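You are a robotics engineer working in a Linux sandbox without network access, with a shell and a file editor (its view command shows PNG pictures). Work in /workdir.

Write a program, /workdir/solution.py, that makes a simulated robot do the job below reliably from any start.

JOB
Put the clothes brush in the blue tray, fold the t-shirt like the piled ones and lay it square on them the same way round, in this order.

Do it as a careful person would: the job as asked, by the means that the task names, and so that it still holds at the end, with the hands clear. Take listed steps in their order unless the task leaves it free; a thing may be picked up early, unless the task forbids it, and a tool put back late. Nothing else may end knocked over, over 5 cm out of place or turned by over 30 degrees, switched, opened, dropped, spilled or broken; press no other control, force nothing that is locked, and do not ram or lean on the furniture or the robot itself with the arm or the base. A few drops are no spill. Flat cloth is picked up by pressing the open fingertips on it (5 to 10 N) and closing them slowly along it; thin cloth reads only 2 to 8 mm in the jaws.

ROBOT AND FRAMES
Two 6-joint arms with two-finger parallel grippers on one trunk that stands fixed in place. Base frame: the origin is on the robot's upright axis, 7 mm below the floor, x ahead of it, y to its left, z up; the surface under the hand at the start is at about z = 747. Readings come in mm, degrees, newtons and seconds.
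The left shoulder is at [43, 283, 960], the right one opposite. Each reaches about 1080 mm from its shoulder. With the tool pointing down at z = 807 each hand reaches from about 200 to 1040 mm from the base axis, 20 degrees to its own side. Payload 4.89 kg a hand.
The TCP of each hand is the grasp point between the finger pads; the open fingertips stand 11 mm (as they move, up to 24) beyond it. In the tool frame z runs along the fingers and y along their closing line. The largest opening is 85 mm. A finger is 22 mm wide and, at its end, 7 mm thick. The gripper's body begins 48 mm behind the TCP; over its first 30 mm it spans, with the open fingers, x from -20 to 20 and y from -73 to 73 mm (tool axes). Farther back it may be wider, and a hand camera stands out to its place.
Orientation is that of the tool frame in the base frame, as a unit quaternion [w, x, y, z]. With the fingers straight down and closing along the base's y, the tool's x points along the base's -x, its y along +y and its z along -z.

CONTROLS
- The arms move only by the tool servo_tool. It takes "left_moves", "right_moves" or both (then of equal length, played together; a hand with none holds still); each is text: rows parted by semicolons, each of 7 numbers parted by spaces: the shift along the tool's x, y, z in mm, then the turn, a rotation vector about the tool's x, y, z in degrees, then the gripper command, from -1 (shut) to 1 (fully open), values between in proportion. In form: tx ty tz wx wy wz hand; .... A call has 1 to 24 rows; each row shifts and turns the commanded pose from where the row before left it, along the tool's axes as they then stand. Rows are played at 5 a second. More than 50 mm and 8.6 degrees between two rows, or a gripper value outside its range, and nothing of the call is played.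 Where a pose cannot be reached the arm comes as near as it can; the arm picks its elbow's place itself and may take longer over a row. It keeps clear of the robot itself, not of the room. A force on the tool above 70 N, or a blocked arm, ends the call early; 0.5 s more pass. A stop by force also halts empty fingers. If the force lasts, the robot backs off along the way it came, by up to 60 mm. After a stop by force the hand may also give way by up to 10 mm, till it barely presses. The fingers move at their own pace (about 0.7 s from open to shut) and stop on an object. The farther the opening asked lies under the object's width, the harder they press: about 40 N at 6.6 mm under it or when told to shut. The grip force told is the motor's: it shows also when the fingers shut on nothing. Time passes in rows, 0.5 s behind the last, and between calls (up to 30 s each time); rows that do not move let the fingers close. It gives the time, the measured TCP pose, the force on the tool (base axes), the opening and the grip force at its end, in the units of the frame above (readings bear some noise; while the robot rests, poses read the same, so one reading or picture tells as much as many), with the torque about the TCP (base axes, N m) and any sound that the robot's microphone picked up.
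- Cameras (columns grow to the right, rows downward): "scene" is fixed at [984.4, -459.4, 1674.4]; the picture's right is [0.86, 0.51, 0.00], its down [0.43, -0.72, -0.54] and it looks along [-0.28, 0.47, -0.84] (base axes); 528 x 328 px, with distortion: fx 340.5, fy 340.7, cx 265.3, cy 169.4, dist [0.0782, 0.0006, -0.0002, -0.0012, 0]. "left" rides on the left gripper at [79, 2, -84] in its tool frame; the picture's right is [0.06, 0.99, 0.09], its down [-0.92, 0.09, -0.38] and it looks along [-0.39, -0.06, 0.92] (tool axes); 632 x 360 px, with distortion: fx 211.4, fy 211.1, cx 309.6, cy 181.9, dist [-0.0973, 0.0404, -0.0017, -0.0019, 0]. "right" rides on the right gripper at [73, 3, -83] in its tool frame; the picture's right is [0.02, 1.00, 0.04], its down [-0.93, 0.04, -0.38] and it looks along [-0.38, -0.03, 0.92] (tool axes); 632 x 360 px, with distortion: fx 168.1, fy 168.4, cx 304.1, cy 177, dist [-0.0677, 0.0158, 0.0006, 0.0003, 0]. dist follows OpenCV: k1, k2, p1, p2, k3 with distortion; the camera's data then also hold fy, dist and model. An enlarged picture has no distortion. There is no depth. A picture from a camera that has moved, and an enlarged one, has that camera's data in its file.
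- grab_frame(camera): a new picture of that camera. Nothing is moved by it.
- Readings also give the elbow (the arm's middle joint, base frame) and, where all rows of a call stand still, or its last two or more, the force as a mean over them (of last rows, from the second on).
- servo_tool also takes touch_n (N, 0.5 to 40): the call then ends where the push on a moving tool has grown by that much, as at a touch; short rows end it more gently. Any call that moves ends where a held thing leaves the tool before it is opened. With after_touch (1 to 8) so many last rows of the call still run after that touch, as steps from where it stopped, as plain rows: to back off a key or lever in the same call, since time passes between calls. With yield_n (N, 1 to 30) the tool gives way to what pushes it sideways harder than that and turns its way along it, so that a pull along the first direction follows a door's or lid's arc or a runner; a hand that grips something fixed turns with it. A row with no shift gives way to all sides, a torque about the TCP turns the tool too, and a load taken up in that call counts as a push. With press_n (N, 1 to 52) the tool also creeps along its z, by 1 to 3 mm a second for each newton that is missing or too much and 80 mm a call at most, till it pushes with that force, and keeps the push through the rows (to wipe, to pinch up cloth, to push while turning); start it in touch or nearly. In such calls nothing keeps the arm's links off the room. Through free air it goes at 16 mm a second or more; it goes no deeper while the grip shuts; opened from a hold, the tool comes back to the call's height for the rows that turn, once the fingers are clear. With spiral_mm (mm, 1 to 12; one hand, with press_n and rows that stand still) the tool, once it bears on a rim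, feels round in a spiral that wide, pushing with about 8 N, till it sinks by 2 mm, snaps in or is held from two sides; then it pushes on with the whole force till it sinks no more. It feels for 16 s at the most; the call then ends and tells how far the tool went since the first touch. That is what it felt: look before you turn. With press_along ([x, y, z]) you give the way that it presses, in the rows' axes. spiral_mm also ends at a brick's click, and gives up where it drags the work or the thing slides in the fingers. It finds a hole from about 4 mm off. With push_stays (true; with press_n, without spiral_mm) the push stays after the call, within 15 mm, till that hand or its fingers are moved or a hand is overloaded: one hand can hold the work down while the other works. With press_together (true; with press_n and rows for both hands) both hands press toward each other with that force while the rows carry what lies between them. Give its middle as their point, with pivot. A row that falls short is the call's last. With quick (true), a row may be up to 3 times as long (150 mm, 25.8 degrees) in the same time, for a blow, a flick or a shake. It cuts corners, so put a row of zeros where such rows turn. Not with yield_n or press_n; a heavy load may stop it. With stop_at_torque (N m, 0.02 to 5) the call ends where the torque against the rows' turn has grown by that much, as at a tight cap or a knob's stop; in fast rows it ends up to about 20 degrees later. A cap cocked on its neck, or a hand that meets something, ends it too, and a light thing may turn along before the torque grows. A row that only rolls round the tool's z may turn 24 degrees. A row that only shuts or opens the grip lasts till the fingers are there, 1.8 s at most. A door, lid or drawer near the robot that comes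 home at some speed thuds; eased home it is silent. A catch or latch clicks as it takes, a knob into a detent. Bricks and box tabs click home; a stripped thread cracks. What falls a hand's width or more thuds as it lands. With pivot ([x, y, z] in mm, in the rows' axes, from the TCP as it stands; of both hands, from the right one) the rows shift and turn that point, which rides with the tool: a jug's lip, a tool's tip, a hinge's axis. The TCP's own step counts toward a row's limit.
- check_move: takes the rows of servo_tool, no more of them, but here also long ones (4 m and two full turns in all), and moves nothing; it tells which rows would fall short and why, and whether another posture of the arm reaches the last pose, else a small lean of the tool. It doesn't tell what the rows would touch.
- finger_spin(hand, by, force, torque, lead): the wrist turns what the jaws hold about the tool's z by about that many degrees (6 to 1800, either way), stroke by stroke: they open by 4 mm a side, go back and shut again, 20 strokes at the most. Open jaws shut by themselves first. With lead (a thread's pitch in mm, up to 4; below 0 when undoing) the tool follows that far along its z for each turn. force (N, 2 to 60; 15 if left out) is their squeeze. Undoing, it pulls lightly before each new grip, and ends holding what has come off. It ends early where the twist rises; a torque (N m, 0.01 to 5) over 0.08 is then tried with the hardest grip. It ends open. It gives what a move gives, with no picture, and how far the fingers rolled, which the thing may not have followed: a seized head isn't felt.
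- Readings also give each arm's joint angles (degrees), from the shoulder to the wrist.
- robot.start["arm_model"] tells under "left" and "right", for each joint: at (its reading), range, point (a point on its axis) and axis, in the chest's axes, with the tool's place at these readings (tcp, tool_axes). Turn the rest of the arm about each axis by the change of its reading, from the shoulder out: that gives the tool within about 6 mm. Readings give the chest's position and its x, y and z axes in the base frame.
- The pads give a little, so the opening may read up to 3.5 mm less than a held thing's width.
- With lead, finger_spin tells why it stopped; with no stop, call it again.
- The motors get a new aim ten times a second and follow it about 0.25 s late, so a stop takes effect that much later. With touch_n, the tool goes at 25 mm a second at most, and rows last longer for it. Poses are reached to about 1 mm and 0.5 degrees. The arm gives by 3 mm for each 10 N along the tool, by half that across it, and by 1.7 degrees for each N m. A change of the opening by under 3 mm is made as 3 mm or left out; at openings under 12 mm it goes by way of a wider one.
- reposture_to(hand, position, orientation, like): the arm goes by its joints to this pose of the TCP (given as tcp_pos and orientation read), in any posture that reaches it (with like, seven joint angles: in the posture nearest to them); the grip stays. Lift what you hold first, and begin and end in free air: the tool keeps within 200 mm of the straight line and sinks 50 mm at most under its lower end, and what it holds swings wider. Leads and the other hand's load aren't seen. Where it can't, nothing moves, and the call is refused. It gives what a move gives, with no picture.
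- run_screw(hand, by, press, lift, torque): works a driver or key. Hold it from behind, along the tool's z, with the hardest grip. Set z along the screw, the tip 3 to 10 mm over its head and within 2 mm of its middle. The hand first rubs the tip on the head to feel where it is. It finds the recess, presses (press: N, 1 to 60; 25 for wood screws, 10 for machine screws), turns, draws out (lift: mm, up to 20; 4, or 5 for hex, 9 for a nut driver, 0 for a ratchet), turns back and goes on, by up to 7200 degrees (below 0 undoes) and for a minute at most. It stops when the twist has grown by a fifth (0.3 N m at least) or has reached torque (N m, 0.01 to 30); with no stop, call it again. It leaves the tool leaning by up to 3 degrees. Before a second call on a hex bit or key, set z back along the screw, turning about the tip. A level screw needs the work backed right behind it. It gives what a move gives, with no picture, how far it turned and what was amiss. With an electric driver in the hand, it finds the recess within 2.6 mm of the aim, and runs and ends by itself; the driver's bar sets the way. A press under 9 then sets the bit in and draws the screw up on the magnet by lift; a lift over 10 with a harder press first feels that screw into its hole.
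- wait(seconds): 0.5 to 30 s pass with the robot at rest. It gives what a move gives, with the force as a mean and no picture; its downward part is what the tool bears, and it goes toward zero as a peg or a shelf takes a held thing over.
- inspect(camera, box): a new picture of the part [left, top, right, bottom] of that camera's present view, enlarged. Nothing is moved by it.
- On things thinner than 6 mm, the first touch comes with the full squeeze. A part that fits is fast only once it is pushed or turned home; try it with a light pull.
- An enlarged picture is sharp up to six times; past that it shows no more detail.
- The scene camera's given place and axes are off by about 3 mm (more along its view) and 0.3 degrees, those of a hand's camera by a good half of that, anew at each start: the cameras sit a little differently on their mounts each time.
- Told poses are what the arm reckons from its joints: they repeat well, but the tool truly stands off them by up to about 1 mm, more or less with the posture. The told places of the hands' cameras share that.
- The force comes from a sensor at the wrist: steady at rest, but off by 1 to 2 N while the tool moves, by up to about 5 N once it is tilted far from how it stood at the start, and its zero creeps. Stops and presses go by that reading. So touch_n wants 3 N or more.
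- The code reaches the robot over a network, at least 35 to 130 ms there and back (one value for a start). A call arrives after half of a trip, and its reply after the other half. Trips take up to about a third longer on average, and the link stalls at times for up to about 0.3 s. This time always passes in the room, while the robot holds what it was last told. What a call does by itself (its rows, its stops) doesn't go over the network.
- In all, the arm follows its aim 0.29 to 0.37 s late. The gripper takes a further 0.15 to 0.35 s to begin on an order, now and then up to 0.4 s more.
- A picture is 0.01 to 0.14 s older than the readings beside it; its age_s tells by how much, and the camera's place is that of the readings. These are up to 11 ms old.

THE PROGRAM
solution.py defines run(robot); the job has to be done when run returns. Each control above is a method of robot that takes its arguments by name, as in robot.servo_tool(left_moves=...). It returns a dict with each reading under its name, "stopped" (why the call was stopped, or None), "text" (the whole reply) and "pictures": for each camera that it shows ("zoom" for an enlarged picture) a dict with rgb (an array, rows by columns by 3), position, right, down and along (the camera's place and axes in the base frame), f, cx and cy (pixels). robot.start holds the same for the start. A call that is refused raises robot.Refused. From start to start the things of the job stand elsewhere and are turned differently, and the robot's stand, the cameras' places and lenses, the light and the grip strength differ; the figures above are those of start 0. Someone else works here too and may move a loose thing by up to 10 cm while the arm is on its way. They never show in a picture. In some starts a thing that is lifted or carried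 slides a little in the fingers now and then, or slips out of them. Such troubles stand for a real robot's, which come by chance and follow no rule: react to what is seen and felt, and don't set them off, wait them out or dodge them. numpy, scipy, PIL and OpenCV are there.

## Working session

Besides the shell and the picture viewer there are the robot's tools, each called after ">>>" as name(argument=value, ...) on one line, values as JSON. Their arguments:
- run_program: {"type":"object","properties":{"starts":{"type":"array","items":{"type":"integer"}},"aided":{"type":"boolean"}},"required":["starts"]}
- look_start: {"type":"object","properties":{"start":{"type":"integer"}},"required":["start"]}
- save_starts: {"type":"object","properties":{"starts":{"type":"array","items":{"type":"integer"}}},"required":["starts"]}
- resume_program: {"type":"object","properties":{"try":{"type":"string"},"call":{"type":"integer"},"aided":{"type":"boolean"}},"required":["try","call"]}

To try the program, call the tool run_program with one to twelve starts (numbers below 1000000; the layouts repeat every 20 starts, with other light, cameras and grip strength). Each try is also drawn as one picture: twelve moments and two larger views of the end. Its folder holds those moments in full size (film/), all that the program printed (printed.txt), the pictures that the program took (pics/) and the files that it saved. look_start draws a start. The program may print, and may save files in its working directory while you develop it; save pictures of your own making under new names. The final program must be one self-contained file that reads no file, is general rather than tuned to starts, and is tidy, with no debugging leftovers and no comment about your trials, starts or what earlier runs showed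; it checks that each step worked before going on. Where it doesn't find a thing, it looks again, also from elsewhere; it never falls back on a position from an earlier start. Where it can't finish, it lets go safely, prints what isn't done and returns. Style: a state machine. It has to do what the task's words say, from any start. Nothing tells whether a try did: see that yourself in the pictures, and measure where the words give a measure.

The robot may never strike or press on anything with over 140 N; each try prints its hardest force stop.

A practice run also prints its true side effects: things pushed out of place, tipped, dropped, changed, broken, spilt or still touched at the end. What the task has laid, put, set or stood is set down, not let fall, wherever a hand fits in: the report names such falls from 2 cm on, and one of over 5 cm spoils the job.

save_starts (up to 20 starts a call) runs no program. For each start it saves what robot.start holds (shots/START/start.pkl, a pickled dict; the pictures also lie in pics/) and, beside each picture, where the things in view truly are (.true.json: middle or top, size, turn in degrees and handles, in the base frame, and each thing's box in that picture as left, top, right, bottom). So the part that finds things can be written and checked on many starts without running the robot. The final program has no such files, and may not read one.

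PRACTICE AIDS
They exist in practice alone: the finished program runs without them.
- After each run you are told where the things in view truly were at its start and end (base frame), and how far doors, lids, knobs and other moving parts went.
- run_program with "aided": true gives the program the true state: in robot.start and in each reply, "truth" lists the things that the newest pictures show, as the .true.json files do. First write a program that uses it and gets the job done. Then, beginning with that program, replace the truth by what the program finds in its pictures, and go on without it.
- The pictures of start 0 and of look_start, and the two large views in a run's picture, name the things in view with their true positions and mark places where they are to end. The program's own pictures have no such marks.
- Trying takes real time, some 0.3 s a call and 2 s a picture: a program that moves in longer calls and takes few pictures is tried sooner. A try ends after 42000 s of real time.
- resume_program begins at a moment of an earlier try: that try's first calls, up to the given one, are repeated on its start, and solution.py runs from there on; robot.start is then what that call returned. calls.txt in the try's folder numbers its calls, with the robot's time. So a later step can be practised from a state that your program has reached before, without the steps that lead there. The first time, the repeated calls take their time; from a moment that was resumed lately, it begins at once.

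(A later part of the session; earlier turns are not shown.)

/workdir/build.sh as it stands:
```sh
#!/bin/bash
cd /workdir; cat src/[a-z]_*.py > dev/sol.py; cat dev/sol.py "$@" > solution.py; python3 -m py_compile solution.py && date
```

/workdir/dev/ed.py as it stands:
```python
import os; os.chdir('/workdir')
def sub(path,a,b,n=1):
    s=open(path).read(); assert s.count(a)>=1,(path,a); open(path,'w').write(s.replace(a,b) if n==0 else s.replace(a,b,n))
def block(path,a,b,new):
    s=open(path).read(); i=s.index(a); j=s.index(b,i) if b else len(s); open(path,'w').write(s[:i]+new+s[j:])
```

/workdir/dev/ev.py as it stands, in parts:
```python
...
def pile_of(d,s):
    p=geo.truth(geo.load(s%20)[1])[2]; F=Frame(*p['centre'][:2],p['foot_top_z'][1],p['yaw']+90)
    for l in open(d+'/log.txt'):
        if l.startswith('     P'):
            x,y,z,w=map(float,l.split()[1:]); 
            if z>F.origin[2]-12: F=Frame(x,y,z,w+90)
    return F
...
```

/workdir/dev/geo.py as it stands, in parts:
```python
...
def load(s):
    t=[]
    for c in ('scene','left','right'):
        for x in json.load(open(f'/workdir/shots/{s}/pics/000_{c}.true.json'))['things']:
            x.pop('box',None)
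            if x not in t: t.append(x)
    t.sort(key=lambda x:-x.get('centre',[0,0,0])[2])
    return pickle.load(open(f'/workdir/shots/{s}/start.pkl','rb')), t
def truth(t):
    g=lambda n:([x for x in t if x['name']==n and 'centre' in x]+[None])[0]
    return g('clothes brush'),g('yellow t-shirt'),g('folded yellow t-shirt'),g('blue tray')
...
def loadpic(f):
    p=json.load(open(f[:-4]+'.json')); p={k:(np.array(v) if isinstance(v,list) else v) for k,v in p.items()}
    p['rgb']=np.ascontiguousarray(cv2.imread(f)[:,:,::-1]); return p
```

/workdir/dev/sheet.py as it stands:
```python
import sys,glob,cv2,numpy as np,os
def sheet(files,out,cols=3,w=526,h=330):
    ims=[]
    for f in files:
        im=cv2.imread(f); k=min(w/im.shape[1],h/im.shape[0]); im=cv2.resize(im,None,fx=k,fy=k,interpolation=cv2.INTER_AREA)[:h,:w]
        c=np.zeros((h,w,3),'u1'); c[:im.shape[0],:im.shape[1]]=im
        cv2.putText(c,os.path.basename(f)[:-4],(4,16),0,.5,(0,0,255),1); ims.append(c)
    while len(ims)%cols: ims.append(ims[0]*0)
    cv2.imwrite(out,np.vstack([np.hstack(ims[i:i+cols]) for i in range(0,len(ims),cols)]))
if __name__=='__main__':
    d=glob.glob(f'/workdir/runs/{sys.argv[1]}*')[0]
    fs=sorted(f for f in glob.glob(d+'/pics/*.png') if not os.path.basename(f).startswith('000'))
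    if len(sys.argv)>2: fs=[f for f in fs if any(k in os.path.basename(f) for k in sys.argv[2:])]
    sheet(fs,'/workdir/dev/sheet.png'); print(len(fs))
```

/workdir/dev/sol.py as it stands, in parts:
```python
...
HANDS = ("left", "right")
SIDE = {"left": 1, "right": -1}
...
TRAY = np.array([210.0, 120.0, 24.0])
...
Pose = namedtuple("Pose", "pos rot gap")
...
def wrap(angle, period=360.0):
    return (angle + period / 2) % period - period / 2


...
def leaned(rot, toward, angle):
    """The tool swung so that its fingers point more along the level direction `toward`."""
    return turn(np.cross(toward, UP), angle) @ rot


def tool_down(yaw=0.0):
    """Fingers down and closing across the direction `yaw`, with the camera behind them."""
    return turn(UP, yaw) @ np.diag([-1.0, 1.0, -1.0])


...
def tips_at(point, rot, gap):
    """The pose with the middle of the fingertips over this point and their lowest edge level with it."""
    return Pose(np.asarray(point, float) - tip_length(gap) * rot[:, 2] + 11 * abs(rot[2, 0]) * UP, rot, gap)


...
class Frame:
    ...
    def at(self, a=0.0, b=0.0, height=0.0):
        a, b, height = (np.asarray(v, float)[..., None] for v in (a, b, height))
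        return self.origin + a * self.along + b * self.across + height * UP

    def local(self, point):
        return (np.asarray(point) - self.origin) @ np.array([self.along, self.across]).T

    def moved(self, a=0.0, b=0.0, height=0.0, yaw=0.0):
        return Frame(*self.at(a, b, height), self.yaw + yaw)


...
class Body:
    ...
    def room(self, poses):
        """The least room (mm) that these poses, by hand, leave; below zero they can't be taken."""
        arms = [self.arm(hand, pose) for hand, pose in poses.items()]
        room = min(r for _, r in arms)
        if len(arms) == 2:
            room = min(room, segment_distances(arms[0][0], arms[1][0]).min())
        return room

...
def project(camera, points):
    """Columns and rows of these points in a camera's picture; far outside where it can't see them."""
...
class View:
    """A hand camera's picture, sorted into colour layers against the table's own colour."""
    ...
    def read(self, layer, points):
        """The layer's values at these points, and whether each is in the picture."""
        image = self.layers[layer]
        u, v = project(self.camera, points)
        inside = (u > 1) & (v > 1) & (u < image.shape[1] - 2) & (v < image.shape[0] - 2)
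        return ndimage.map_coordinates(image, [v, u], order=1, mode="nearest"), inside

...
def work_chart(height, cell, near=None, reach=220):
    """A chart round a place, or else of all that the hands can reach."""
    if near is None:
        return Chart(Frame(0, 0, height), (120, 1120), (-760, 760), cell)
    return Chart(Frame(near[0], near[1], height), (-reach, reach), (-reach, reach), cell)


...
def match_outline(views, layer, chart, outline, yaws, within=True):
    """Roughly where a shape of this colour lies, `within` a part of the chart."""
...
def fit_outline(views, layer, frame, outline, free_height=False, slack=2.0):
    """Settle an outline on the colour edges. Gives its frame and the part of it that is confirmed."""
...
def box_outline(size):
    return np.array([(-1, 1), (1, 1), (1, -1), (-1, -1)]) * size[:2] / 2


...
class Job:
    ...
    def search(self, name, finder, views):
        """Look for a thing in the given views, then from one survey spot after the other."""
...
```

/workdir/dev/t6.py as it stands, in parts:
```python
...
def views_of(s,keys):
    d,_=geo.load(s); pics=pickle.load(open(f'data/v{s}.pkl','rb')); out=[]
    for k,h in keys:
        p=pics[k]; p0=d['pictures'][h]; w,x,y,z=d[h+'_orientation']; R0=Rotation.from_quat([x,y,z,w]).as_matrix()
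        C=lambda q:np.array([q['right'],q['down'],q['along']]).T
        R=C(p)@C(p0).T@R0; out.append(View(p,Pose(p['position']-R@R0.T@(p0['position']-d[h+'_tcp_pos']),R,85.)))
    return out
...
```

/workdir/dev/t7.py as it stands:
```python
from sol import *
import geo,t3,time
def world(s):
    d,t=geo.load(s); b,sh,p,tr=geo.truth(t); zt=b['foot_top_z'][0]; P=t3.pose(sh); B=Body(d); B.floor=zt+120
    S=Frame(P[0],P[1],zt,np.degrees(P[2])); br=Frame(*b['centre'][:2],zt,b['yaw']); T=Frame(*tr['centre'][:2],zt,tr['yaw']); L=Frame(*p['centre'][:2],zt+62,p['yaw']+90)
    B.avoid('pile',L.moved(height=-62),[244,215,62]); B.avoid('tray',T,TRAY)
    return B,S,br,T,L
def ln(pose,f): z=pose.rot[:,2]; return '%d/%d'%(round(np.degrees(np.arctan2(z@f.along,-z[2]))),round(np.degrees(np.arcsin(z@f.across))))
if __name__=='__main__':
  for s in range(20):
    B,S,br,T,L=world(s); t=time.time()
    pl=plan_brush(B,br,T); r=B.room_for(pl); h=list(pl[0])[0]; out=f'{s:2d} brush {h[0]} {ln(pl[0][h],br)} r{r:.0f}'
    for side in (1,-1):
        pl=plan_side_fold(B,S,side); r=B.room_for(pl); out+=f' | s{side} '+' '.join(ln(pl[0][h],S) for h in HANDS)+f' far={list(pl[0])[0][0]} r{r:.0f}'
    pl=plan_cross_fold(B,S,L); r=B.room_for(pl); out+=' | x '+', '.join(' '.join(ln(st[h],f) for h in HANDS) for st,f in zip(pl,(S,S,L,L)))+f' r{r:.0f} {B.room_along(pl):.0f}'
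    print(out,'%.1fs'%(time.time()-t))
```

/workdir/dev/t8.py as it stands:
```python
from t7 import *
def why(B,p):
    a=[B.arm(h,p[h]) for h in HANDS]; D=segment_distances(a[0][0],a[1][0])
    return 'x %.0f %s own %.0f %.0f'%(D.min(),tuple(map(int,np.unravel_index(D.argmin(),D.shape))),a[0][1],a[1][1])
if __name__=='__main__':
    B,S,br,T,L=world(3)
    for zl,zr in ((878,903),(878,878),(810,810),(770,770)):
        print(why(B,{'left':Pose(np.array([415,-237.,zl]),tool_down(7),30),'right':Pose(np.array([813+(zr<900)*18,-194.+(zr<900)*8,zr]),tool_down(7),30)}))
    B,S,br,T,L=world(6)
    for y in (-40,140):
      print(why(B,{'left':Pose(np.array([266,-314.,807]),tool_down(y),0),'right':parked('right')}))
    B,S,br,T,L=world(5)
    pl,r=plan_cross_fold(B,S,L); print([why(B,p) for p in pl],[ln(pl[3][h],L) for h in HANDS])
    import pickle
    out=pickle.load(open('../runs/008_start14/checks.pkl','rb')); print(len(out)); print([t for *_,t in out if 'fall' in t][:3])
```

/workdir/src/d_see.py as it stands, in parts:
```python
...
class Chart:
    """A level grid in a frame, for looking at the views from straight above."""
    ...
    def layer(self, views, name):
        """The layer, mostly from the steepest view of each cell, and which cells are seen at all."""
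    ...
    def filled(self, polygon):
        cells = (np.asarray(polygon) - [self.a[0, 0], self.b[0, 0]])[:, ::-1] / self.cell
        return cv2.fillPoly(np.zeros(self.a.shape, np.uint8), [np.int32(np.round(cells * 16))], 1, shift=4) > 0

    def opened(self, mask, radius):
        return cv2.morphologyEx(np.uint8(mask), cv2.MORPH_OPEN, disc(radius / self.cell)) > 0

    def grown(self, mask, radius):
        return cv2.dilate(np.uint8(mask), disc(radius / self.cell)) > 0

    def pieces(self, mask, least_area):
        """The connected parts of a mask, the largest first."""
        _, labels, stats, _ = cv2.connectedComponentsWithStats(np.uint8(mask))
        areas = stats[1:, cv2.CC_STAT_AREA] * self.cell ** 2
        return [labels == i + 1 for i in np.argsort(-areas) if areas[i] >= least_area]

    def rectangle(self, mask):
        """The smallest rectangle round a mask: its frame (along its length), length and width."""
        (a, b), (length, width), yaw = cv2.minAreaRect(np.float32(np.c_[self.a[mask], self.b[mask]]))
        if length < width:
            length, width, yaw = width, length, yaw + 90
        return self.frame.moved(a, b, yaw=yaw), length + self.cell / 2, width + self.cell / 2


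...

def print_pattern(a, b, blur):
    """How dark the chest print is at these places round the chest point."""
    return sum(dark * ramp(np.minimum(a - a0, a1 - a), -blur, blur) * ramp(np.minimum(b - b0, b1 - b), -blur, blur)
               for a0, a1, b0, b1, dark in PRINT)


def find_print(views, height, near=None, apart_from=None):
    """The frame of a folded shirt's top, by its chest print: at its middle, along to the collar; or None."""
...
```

View /workdir/dev/sheet.png

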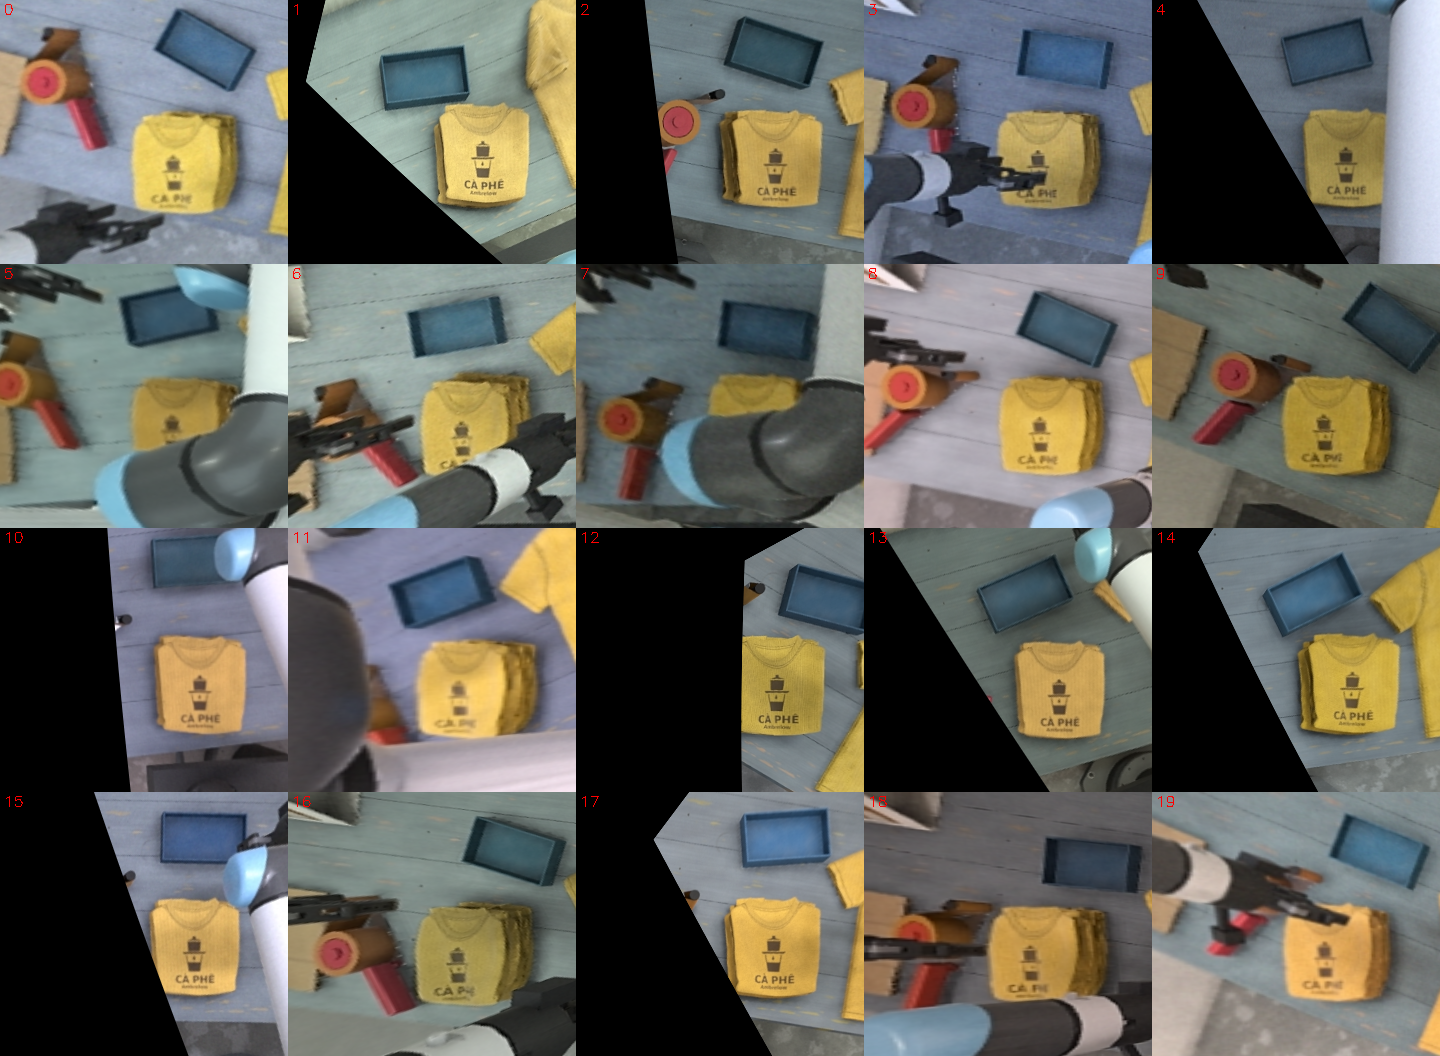

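```bash
cd /workdir/dev && python3 - <<'EOF'
from t7 import *
for s in range(40):
    B,S,br,T,L=world(s%20); d,t=geo.load(s)
    for x in t:
        if 'tape' in x['name']: print(s,{k:v for k,v in x.items() if k!='name'},'rel',L.local(x['centre']).round() if 'centre' in x else '','table',S.origin[2])
EOF
```

```text
12 {'centre': [527.0, 616.0, 765.0], 'size': [307.0, 125.0, 58.0], 'yaw': -21.0, 'tilt': 0, 'foot_top_z': [736.0, 794.0], 'handles': [[433.0, 633.0, 765.0]]} rel [190. 191.] table 736.0
15 {'centre': [625.0, 611.0, 769.0], 'size': [307.0, 125.0, 58.0], 'yaw': -14.0, 'tilt': 0, 'foot_top_z': [740.0, 798.0], 'handles': [[530.0, 616.0, 769.0]]} rel [ 39. 230.] table 740.0
19 {'centre': [588.0, 571.0, 776.0], 'size': [307.0, 125.0, 58.0], 'yaw': -15.0, 'tilt': 0, 'foot_top_z': [747.0, 805.0], 'handles': [[494.0, 579.0, 776.0]]} rel [124. 211.] table 747.0
30 {'centre': [459.0, 720.0, 768.0], 'size': [307.0, 125.0, 58.0], 'yaw': -42.0, 'tilt': 0, 'foot_top_z': [739.0, 797.0], 'handles': [[378.0, 769.0, 768.0]]} rel [ 78. 306.] table 739.0
31 {'centre': [448.0, 707.0, 766.0], 'size': [307.0, 125.0, 58.0], 'yaw': 11.0, 'tilt': 0, 'foot_top_z': [737.0, 795.0], 'handles': [[360.0, 672.0, 766.0]]} rel [-98. 273.] table 737.0
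32 {'centre': [527.0, 616.0, 765.0], 'size': [307.0, 125.0, 58.0], 'yaw': -21.0, 'tilt': 0, 'foot_top_z': [736.0, 794.0], 'handles': [[433.0, 633.0, 765.0]]} rel [190. 191.] table 736.0
```

```bash
cd /workdir/dev && cat > t9.py <<'EOF'
from t8 import *
def pair(frame,a,b,height,gap,inward,swings,flip=(0,0)):
    st={}
    for hand,lean,swing,f in zip(HANDS,inward,swings,flip):
        side=SIDE[hand]
        rot=leaned(leaned(tool_down(frame.yaw-90*side+f),-side*frame.across,lean),frame.along,swing)
        st[hand]=tips_at(frame.at(a,side*b,height),rot,gap)
    return st
if __name__=='__main__':
  for s in (5,10,1,11,9):
    B,S,br,T,L=world(s); res=[]
    for il,ir,sl,sr in itertools.product((-5,5,15,25,35),(10,20,30,40,50),(-45,-30,-15,0,15),(-45,-30,-15,0,15)):
        r=B.room(pair(L,-101,82,10,0,(il,ir),(sl,sr))); res.append((r,il,ir,sl,sr))
    for lim in (0,-15,-30,-45):
        for mi in (30,50):
            b=max(x for x in res if min(x[3:])>=lim and x[2]<=mi); print(s,lim,'%.0f'%b[0],b[1:],why(B,pair(L,-101,82,10,0,b[1:3],b[3:])),end=' || ')
        print()
EOF
python3 t9.py; grep -n 'short\|reach' ../runs/012_start45/log.txt | cut -c1-400 | head -5; grep -A6 '== lay_strip' ../runs/012_start45/log.txt | grep servo | cut -c1-200
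```

```text
5 0 0 (35, 30, 15, 15) x 19 (1, 8) own 0 119 || 5 0 17 (15, 50, 0, 15) x 19 (1, 8) own 17 115 || 
5 -15 8 (15, 30, 0, -15) x 8 (1, 8) own 17 115 || 5 -15 31 (35, 50, -15, -15) x 31 (1, 8) own 49 112 || 
5 -30 47 (-5, 20, -30, -30) x 47 (1, 9) own 101 105 || 5 -30 47 (-5, 20, -30, -30) x 47 (1, 9) own 101 105 || 
5 -45 73 (-5, 30, -45, -45) x 73 (1, 9) own 84 80 || 5 -45 73 (-5, 30, -45, -45) x 73 (1, 9) own 84 80 || 
10 0 -8 (35, 30, 15, 15) x -5 (1, 8) own -8 119 || 10 0 14 (15, 50, 0, 0) x 14 (1, 8) own 23 114 || 
10 -15 23 (-5, 10, -15, -15) x 23 (1, 7) own 61 114 || 10 -15 32 (-5, 50, -15, -15) x 32 (1, 7) own 61 112 || 
10 -30 62 (-5, 30, -30, -30) x 62 (1, 7) own 101 106 || 10 -30 62 (-5, 30, -30, -30) x 62 (1, 7) own 101 106 || 
10 -45 80 (-5, 30, -45, -45) x 80 (8, 8) own 84 80 || 10 -45 80 (-5, 30, -45, -45) x 80 (8, 8) own 84 80 || 
1 0 29 (-5, 30, 0, 0) x 29 (1, 7) own 42 115 || 1 0 42 (-5, 50, 0, 0) x 47 (1, 8) own 42 89 || 
1 -15 78 (-5, 30, -15, -15) x 78 (1, 7) own 101 115 || 1 -15 80 (-5, 50, -15, -15) x 80 (1, 7) own 101 112 || 
1 -30 102 (5, 30, -30, -30) x 102 (8, 8) own 102 106 || 1 -30 102 (5, 40, -30, -30) x 102 (1, 9) own 102 106 || 
1 -45 102 (5, 30, -30, -30) x 102 (8, 8) own 102 106 || 1 -45 102 (5, 40, -30, -30) x 102 (1, 9) own 102 106 || 
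11 0 4 (5, 10, 0, 0) x 4 (2, 6) own 25 118 || 11 0 4 (5, 10, 0, 0) x 4 (2, 6) own 25 118 || 
11 -15 54 (-5, 20, -15, -15) x 54 (6, 7) own 68 115 || 11 -15 54 (-5, 20, -15, -15) x 54 (6, 7) own 68 115 || 
11 -30 80 (-5, 30, -30, -30) x 80 (8, 8) own 100 106 || 11 -30 84 (-5, 40, -30, -30) x 84 (1, 7) own 100 106 || 
11 -45 92 (5, 30, -30, -45) x 96 (1, 8) own 97 92 || 11 -45 96 (-5, 50, -30, -45) x 96 (1, 8) own 100 96 || 
9 0 47 (25, 30, 0, 15) x 60 (1, 8) own 47 119 || 9 0 47 (25, 50, 0, 15) x 103 (1, 8) own 47 115 || 
9 -15 102 (25, 30, -15, -15) x 104 (1, 9) own 102 115 || 9 -15 102 (25, 50, -15, 0) x 112 (1, 8) own 102 114 || 
9 -30 106 (35, 30, -30, -30) x 117 (1, 9) own 106 106 || 9 -30 106 (35, 50, -30, 0) x 112 (1, 8) own 106 114 || 
9 -45 106 (35, 30, -30, -30) x 117 (1, 9) own 106 106 || 9 -45 106 (35, 50, -30, 0) x 112 (1, 8) own 106 114 || 
119:#64 check  real=609 left hand would fall short: row 3 (row 3: the arm would meet the other arm; short by 12.0 mm and 1.0 degrees; another posture of the arm reaches the last pose)
120:right hand would fall short: row 3 (row  
```

```bash
cd /workdir/dev && python3 - <<'EOF'
from t7 import *
for s in range(20):
    B,S,br,T,L=world(s); d,t=geo.load(s); sh=geo.truth(t)[1]
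    print(s,sh['lies_open'],[(*map(int,S.local(c).round()),int(c[2]-S.origin[2])) for c in sh['own_corners']],'top',sh['top_z']-S.origin[2])
EOF
sed -n 1,30p t6.py
```

```text
0 0.93 [(0, 178, 2), (3, -182, 2), (253, -87, 10), (386, 275, 2)] top 23.0
1 0.98 [(1, 182, 2), (-1, -182, 2), (387, -274, 2), (301, 81, 13)] top 21.0
2 1.0 [(-2, 183, 2), (1, -182, 3), (406, -191, 19), (386, 275, 3)] top 33.0
3 0.98 [(-1, 182, 2), (1, -181, 3), (349, -118, 31), (388, 273, 2)] top 31.0
4 1.0 [(103, 81, 24), (0, -182, 2), (387, -275, 2), (386, 274, 2)] top 32.0
5 0.99 [(-4, 183, 2), (0, -182, 3), (393, -263, 2), (386, 272, 8)] top 31.0
6 1.0 [(0, 182, 2), (38, -131, 2), (386, -274, 1), (387, 274, 2)] top 19.0
7 0.94 [(0, 175, 3), (196, -102, 21), (386, -273, 1), (388, 275, 2)] top 23.0
8 0.97 [(0, 179, 1), (4, -182, 2), (282, -103, 9), (387, 275, 2)] top 26.0
9 0.98 [(0, 180, 2), (0, -182, 2), (386, -275, 2), (330, 93, 15)] top 27.0
10 1.0 [(0, 182, 1), (4, -183, 2), (385, -223, 17), (388, 276, 2)] top 46.0
11 1.0 [(0, 182, 1), (142, -35, 14), (386, -274, 2), (386, 274, 2)] top 16.0
12 1.0 [(0, 182, 2), (0, -182, 3), (386, -274, 3), (386, 274, 3)] top 8.0
13 0.99 [(0, 182, 2), (4, -182, 2), (301, -126, 23), (387, 275, 2)] top 27.0
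14 1.0 [(0, 182, 2), (0, -182, 3), (386, -275, 3), (387, 275, 3)] top 7.0
15 1.0 [(157, 106, 17), (0, -182, 3), (388, -275, 3), (386, 274, 2)] top 29.0
16 0.99 [(0, 180, 1), (149, -93, 28), (386, -274, 2), (387, 275, 2)] top 28.0
17 1.0 [(0, 183, 1), (0, -183, 3), (386, -275, 2), (386, 275, 2)] top 7.0
18 1.0 [(0, 182, 1), (0, -182, 3), (386, -275, 2), (386, 275, 2)] top 7.0
19 0.91 [(0, 182, 2), (-1, -183, 3), (357, -263, 18), (391, 268, 3)] top 32.0
from sol import *
import geo,pickle,time,t3
def views_of(s,keys):
    d,_=geo.load(s); pics=pickle.load(open(f'data/v{s}.pkl','rb')); out=[]
    for k,h in keys:
        p=pics[k]; p0=d['pictures'][h]; w,x,y,z=d[h+'_orientation']; R0=Rotation.from_quat([x,y,z,w]).as_matrix()
        C=lambda q:np.array([q['right'],q['down'],q['along']]).T
        R=C(p)@C(p0).T@R0; out.append(View(p,Pose(p['position']-R@R0.T@(p0['position']-d[h+'_tcp_pos']),R,85.)))
    return out
def err(f,c,yaw,per=360,z=None):
    return 'NONE' if f is None else '(%.0f %.0f %.1f°%s)'%(f.origin[0]-c[0],f.origin[1]-c[1],wrap(f.yaw-yaw,per),'' if z is None else ' z%.0f'%(f.origin[2]-z))
if __name__=='__main__':
  for s in [0,1,2,3,4,5,6,7,8,9,10,11,13,14,15,16,18,19]:
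    b,sh,p,tr=geo.truth(geo.load(s)[1]); zt=b['foot_top_z'][0]; P=t3.pose(sh)
    V=views_of(s,[('002_left','left'),('003_right','right')]); Z=views_of(s,[('006_zoom','left'),('007_zoom','right')])
    t=[time.time()]
    f=find_shirt(V,745,free_height=True); t.append(time.time()); z=f.origin[2]
    B=find_brush(V,z); t.append(time.time()); T=find_tray(V,z); t.append(time.time()); L=find_print(V,z+60,apart_from=f.at(340)); t.append(time.time())
    g=find_shirt(Z,zt,near=f.at(250)); fl=find_flaps(Z,g); t.append(time.time())
    print(s,'shirt',err(f,P,np.degrees(P[2]),z=zt),err(g,P,np.degrees(P[2])),'brush',err(B,b['centre'],b['yaw'],180),'tray',err(T,tr['centre'],tr['yaw'],180),'pile',err(L,p['centre'],p['yaw']+90,z=p['foot_top_z'][1]))
    for x in fl:
        k=np.argmin(np.linalg.norm(t3.M-g.local(x.tip),axis=1)); q=np.array((sh['own_corners']+[sh['neck']])[k])
        print('      flap tip',g.local(x.tip).round(),'depth %.0f area %d out %.0f'%(x.depth,x.area,x.crease.yaw-g.yaw),'own',x.crease.local(g.at(*t3.M[k])).round(),'->',x.crease.local(q).round(),q[2]-zt)
  print(np.diff(t).round(2))
```

```bash
cd /workdir/dev && python3 t6.py 2>&1 | sed 's/ shirt.*//' | tr '\n' ' ' | sed 's/  */ /g; s/ \([0-9]*\) flap/\n\1 flap/g' | cut -c1-120
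python3 - <<'EOF'
from t6 import *
from t7 import world
tiles=[]
for s in (2,4,5,6,10,19):
    B,S,*_=world(s); Z=views_of(s,[('006_zoom','left'),('007_zoom','right')])
    A,Bb=np.meshgrid(np.arange(520,-30,-1.6),np.arange(300,-300,-1.6),indexing='ij')
    ims=[cv2.remap(np.ascontiguousarray(v.camera['rgb']),*[x.astype('f4') for x in geo.project(v.camera,S.at(A,Bb,6))],1) for v in Z]
    im=np.where((Bb>0)[...,None],ims[0],ims[1]).copy(); cv2.putText(im,str(s),(3,14),0,.5,(255,0,0),1); tiles.append(im)
cv2.imwrite('sheet.png',np.vstack([np.hstack(tiles[i:i+3]) for i in (0,3)])[:,:,::-1])
EOF
```

```text
0 flap tip [ 375. -276.] depth 127 area 18801 out -56 own [128. 10.] -> [-103. 3.] 10.0
1 flap tip [373. 277.] depth 107 area 12582 out 63 own [108. -12.] -> [-100. -22.] 13.0
2 flap tip [ 362. -274.] depth 60 area 6075 out -113 own [48. 23.] -> [-38. 10.] 19.0
3 flap tip [ 371. -278.] depth 103 area 10323 out -80 own [100. 15.] -> [-61. 8.] 31.0
4 flap tip [ 5. 177.] depth 80 area 6579 out 141 own [84. -1.] -> [-58. 12.] 24.0
5 flap tip [491. 59.] depth 63 area 10323 out 12 own [ 42. -56.] -> [-13. -54.] 22.0
6 flap tip [ 5. -177.] depth 42 area 1836 out -140 own [47. 1.] -> [-12. -15.] 2.0
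7 flap tip [ 3. -172.] depth 111 area 18513 out -159 own [115. 8.] -> [-97. 7.] 21.0
8 flap tip [ 373. -277.] depth 113 area 14175 out -61 own [114. 12.] -> [-87. 1.] 9.0
9 flap tip [372. 278.] depth 108 area 11403 out 75 own [106. -14.] -> [-81. -7.] 15.0
10 flap tip [ 371. -277.] depth 71 area 5913 out -81 own [68. 16.] -> [17. 24.] 17.0
11 flap tip [ 5. -177.] depth 104 area 10845 out -135 own [108. 0.] -> [-96. -4.] 14.0
13 flap tip [ 373. -277.] depth 94 area 10233 out -59 own [95. 12.] -> [-74. 16.] 23.0 14
15 flap tip [ 3. 173.] depth 89 area 10737 out 156 own [93. -7.] -> [-81. -4.] 17.0
16 flap tip [ 3. -174.] depth 94 area 10881 out -152 own [98. 6.] -> [-75. -4.] 28.0 18
19 flap tip [491. -57.] depth 89 area 22914 out -9 own [71. 55.] -> [-55. 44.] 6.0 [0.08 0.03 0.07 0.33 0.08] 
```

View /workdir/dev/sheet.png

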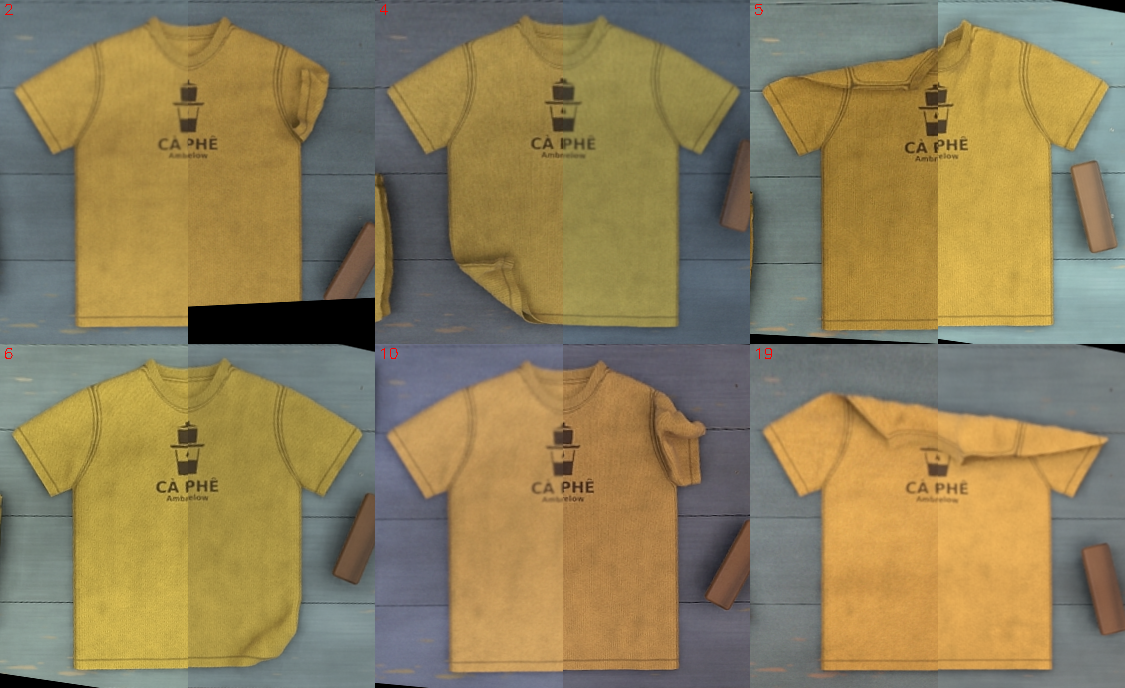

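```bash
cd /workdir/dev && cat > rl.py <<'EOF'
# load views of a run by state
from sol import *
import geo,glob,os,re,json
def run_views(d):
    files=sorted(f for f in glob.glob(d+'/pics/*.png') if not os.path.basename(f).startswith('000'))
    s=int(d.split('start')[-1]); out=[]; i=0; state=None; k=0
    C=lambda q:np.array([q['right'],q['down'],q['along']]).T
    gap={'left':85.,'right':85.}; pos={}; mount={}
    for l in open(d+'/log.txt'):
        if l.startswith('=='): state=l.split()[1]; k+=1
        for h in HANDS:
            m=re.search(r'\| '+h[0]+r' (\[.*?\]) F.*? g([-0-9.]+)/',l)
            if m: gap[h]=float(m[2]); pos[h]=np.array(eval(m[1]))
        m=re.match(r"#\d+ (inspe|grab_) \{'camera': '(\w+)'",l)
        if m:
            f=files[i]; i+=1; h=m[2]
            if h=='scene': continue
            def mk(f=f,h=h,g=gap[h],P=pos.get(h)):
                p=geo.loadpic(f); p0=geo.loadpic(f'{d}/pics/000_{h}.png'); return View(p,Pose(P,C(p)@C(p0).T@tool_down(),g))
            out.append((state,k,f,mk))
    return out
def runs(*pre): return [d for a in pre for d in sorted(glob.glob(f'/workdir/runs/{a}*'),key=lambda d:int(d.split('start')[-1]))]
def num(d): return int(d.split('start')[-1])
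EOF
python3 - <<'EOF'
from rl import *
from t7 import world
import sheet
fs=[]
for d in runs('011','012'):
    s=num(d); B,S,br,T,L=world(s%20)
    zt=float(re.findall(r'table ([0-9.]+)',open(d+'/log.txt').read())[-1])
    for st,k,f,mk in run_views(d):
        if st=='carry_brush':
            v=mk(); fs.append(f); o=box_outline(TRAY); ch=work_chart(zt+19,5,T.origin,260)
            fr=match_outline([v],'blue',ch,o,range(0,180,5)); f2,c=fit_outline([v],'blue',fr,o,slack=6)
            print(s,T.local(fr.origin).round(),round(wrap(fr.yaw-T.yaw,180)),T.local(f2.origin).round(),round(wrap(f2.yaw-T.yaw,180)),round(c,2))
sheet.sheet(fs[:6],'sheet.png')
EOF
```

```text
0 [0. 0.] -1 [ 1. -1.] 1 0.58
43 [11.  3.] 5 [-1388.   -16.] 1 0.0
45 [31.  3.] 2 [37.  0.] 1 0.3
66 [0. 0.] -4 [-1.  1.] -1 0.53
70 [70.  0.] 0 [94.  0.] -1 0.33
87 [0. 0.] -2 [3. 0.] 0 0.56
99 [0. 0.] 0 [-3. -0.] 0 0.59
```

View /workdir/dev/sheet.png

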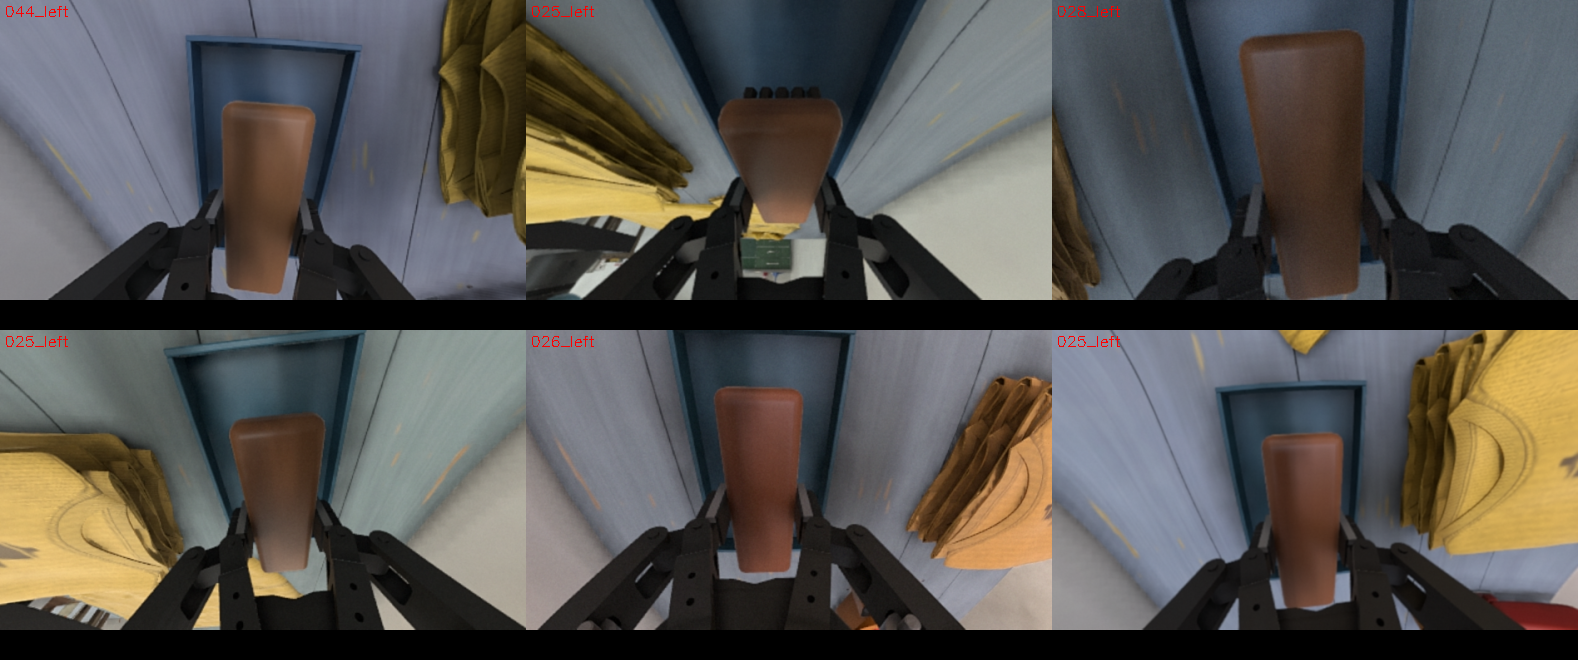

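```bash
cd /workdir/dev && python3 - <<'EOF'
from ed import *
sub('../src/d_see.py','def print_pattern(','''def bare_area(views, layer, frame, outline, margin):
    """The largest patch (mm2) well inside an outline where close pictures don't show its colour."""
    chart = Chart(frame, *zip(outline.min(0) - 8, outline.max(0) + 8), 3)
    values, seen = chart.layer(views, layer)
    covered = ndimage.binary_fill_holes((values > 0.5) | ~seen)
    bare = chart.opened(~covered & ~chart.grown(~chart.filled(outline), margin), 3)
    return max((piece.sum() for piece in chart.pieces(bare, 0)), default=0) * chart.cell ** 2


def print_pattern(''')
EOF
cd .. && ./build.sh && cd dev && python3 - <<'EOF'
from rl import *
from t7 import world
from ev import pile_of
tiles=[]
for d in runs('011','012'):
    s=num(d); B,S,br,T,L=world(s%20)
    zt=float(re.findall(r'table ([0-9.]+)',open(d+'/log.txt').read())[-1]); T.origin[2]=zt; L=pile_of(d,s)
    for st,k,f,mk in run_views(d):
        if st=='carry_brush':
            v=mk(); print(s,[int(bare_area([v],'blue',T.moved(a,b,19),box_outline(TRAY),10)) for a,b in((0,0),(0,8),(0,-8),(0,25),(0,-25),(40,0),(-40,0))],end=' ')
        if st=='lift_strip':
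            v=mk(); p=find_print([v],L.origin[2],L.origin); print('print',L.local(p.origin).round(1),round(p.origin[2]-L.origin[2]),round(p.yaw-L.yaw,1),'h',L.origin[2]-zt,end='')
            A,Bb=np.meshgrid(np.arange(160,-160,-1.),np.arange(150,-150,-1.),indexing='ij')
            im=cv2.remap(v.camera['rgb'],*[x.astype('f4') for x in geo.project(v.camera,L.at(A,Bb,-8))],1); cv2.rectangle(im,(42,38),(258,282),(0,0,255),1); cv2.line(im,(150,0),(150,320),(255,0,0),1); tiles.append(im)
    print()
cv2.imwrite('sheet.png',np.hstack(tiles[:6])[:,:,::-1])
EOF
```

```text
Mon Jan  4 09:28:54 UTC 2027Traceback (most recent call last):
  File "<stdin>", line 2, in <module>
  File "/workdir/dev/ed.py", line 3, in sub
    s=open(path).read(); assert s.count(a)>=1,(path,a); open(path,'w').write(s.replace(a,b) if n==0 else s.replace(a,b,n))
      ~~~~^^^^^^
FileNotFoundError: [Errno 2] No such file or directory: '../src/d_see.py'
Traceback (most recent call last):
  File "<stdin>", line 10, in <module>
NameError: name 'bare_area' is not defined
```

View /workdir/dev/sheet.png

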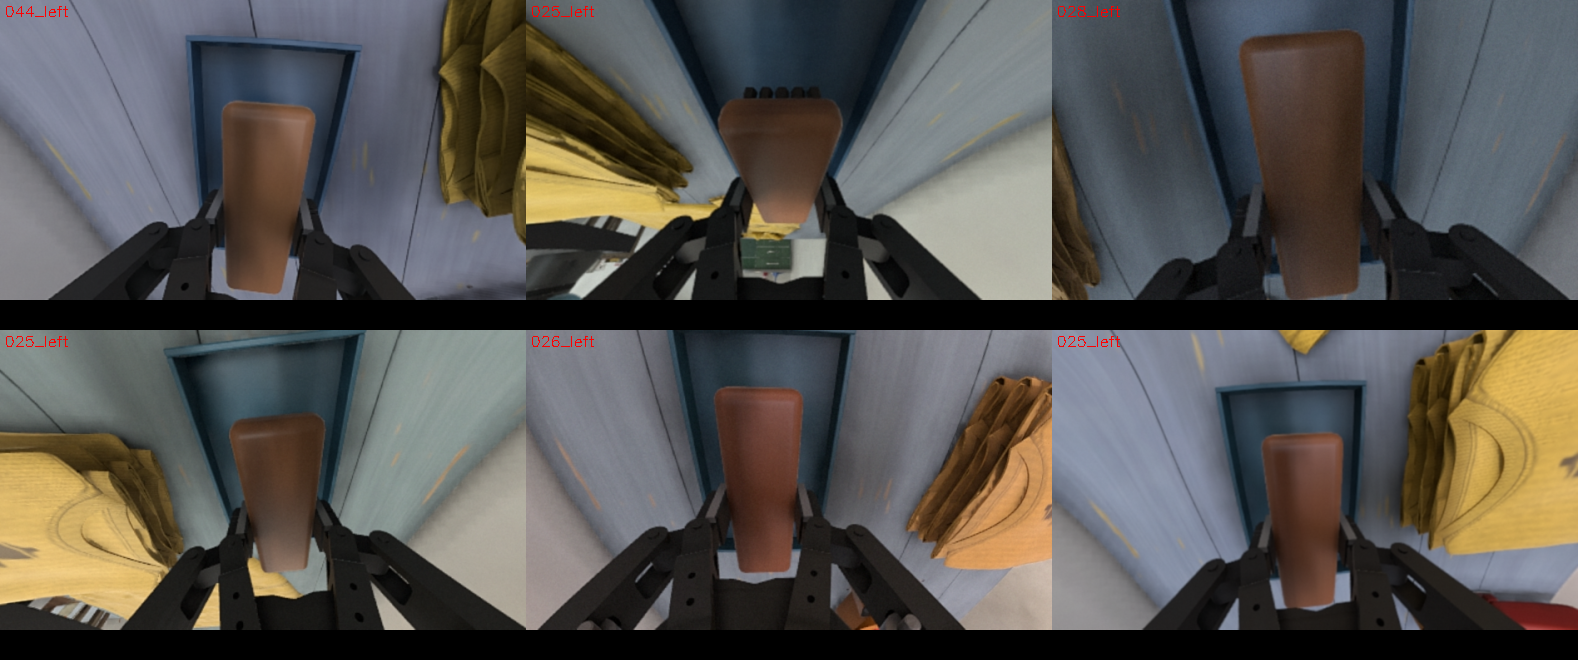

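```bash
cd /workdir/dev && cat ed.py && python3 - <<'EOF'
from ed import *
sub('src/d_see.py','def print_pattern(','''def bare_area(views, layer, frame, outline, margin):
    """The largest patch (mm2) well inside an outline where close pictures don't show its colour."""
    chart = Chart(frame, *zip(outline.min(0) - 8, outline.max(0) + 8), 3)
    values, seen = chart.layer(views, layer)
    covered = ndimage.binary_fill_holes((values > 0.5) | ~seen)
    bare = chart.opened(~covered & ~chart.grown(~chart.filled(outline), margin), 3)
    return max((piece.sum() for piece in chart.pieces(bare, 0)), default=0) * chart.cell ** 2


def print_pattern(''')
EOF
cd .. && ./build.sh && cd dev && python3 - <<'EOF'
from rl import *
from t7 import world
from ev import pile_of
tiles=[]
for d in runs('011','012'):
    s=num(d); B,S,br,T,L=world(s%20)
    zt=float(re.findall(r'table ([0-9.]+)',open(d+'/log.txt').read())[-1]); T.origin[2]=zt; L=pile_of(d,s)
    for st,k,f,mk in run_views(d):
        if st=='carry_brush':
            v=mk(); print(s,[int(bare_area([v],'blue',T.moved(a,b,19),box_outline(TRAY),10)) for a,b in((0,0),(0,8),(0,-8),(0,25),(0,-25),(40,0),(-40,0))],end=' ')
        if st=='lift_strip':
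            v=mk(); p=find_print([v],L.origin[2],L.origin); print('print',L.local(p.origin).round(1),round(p.origin[2]-L.origin[2]),round(p.yaw-L.yaw,1),'h %.1f'%(L.origin[2]-zt),end='')
            A,Bb=np.meshgrid(np.arange(160,-160,-1.),np.arange(150,-150,-1.),indexing='ij')
            im=cv2.remap(v.camera['rgb'],*[x.astype('f4') for x in geo.project(v.camera,L.at(A,Bb,-8))],1); cv2.rectangle(im,(42,38),(258,282),(0,0,255),1); cv2.line(im,(150,0),(150,320),(255,0,0),1); tiles.append(im)
    print()
cv2.imwrite('sheet.png',np.hstack(tiles[:5])[:,:,::-1])
EOF
```

```text
import os; os.chdir('/workdir')
def sub(path,a,b,n=1):
    s=open(path).read(); assert s.count(a)>=1,(path,a); open(path,'w').write(s.replace(a,b) if n==0 else s.replace(a,b,n))
def block(path,a,b,new):
    s=open(path).read(); i=s.index(a); j=s.index(b,i) if b else len(s); open(path,'w').write(s[:i]+new+s[j:])
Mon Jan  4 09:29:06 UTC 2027
0 [0, 0, 0, 2061, 1656, 2295, 0] print [1.9 6. ] -12 0.5 h 61.2
43 [0, 0, 0, 2547, 1872, 0, 0] 
45 [0, 0, 0, 1935, 1881, 0, 0] print [2.  6.2] -15 1.0 h 61.9
66 [0, 0, 0, 1962, 2007, 0, 0] 
70 [0, 0, 0, 2151, 2178, 0, 0] print [4.  4.6] -18 0.5 h 62.4
87 [0, 0, 0, 2277, 1755, 3114, 0] print [-0.8  6.2] -17 0.7 h 62.5
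99 [0, 0, 0, 1899, 1737, 0, 1971] print [2.3 5.6] -14 0.3 h 62.0
```

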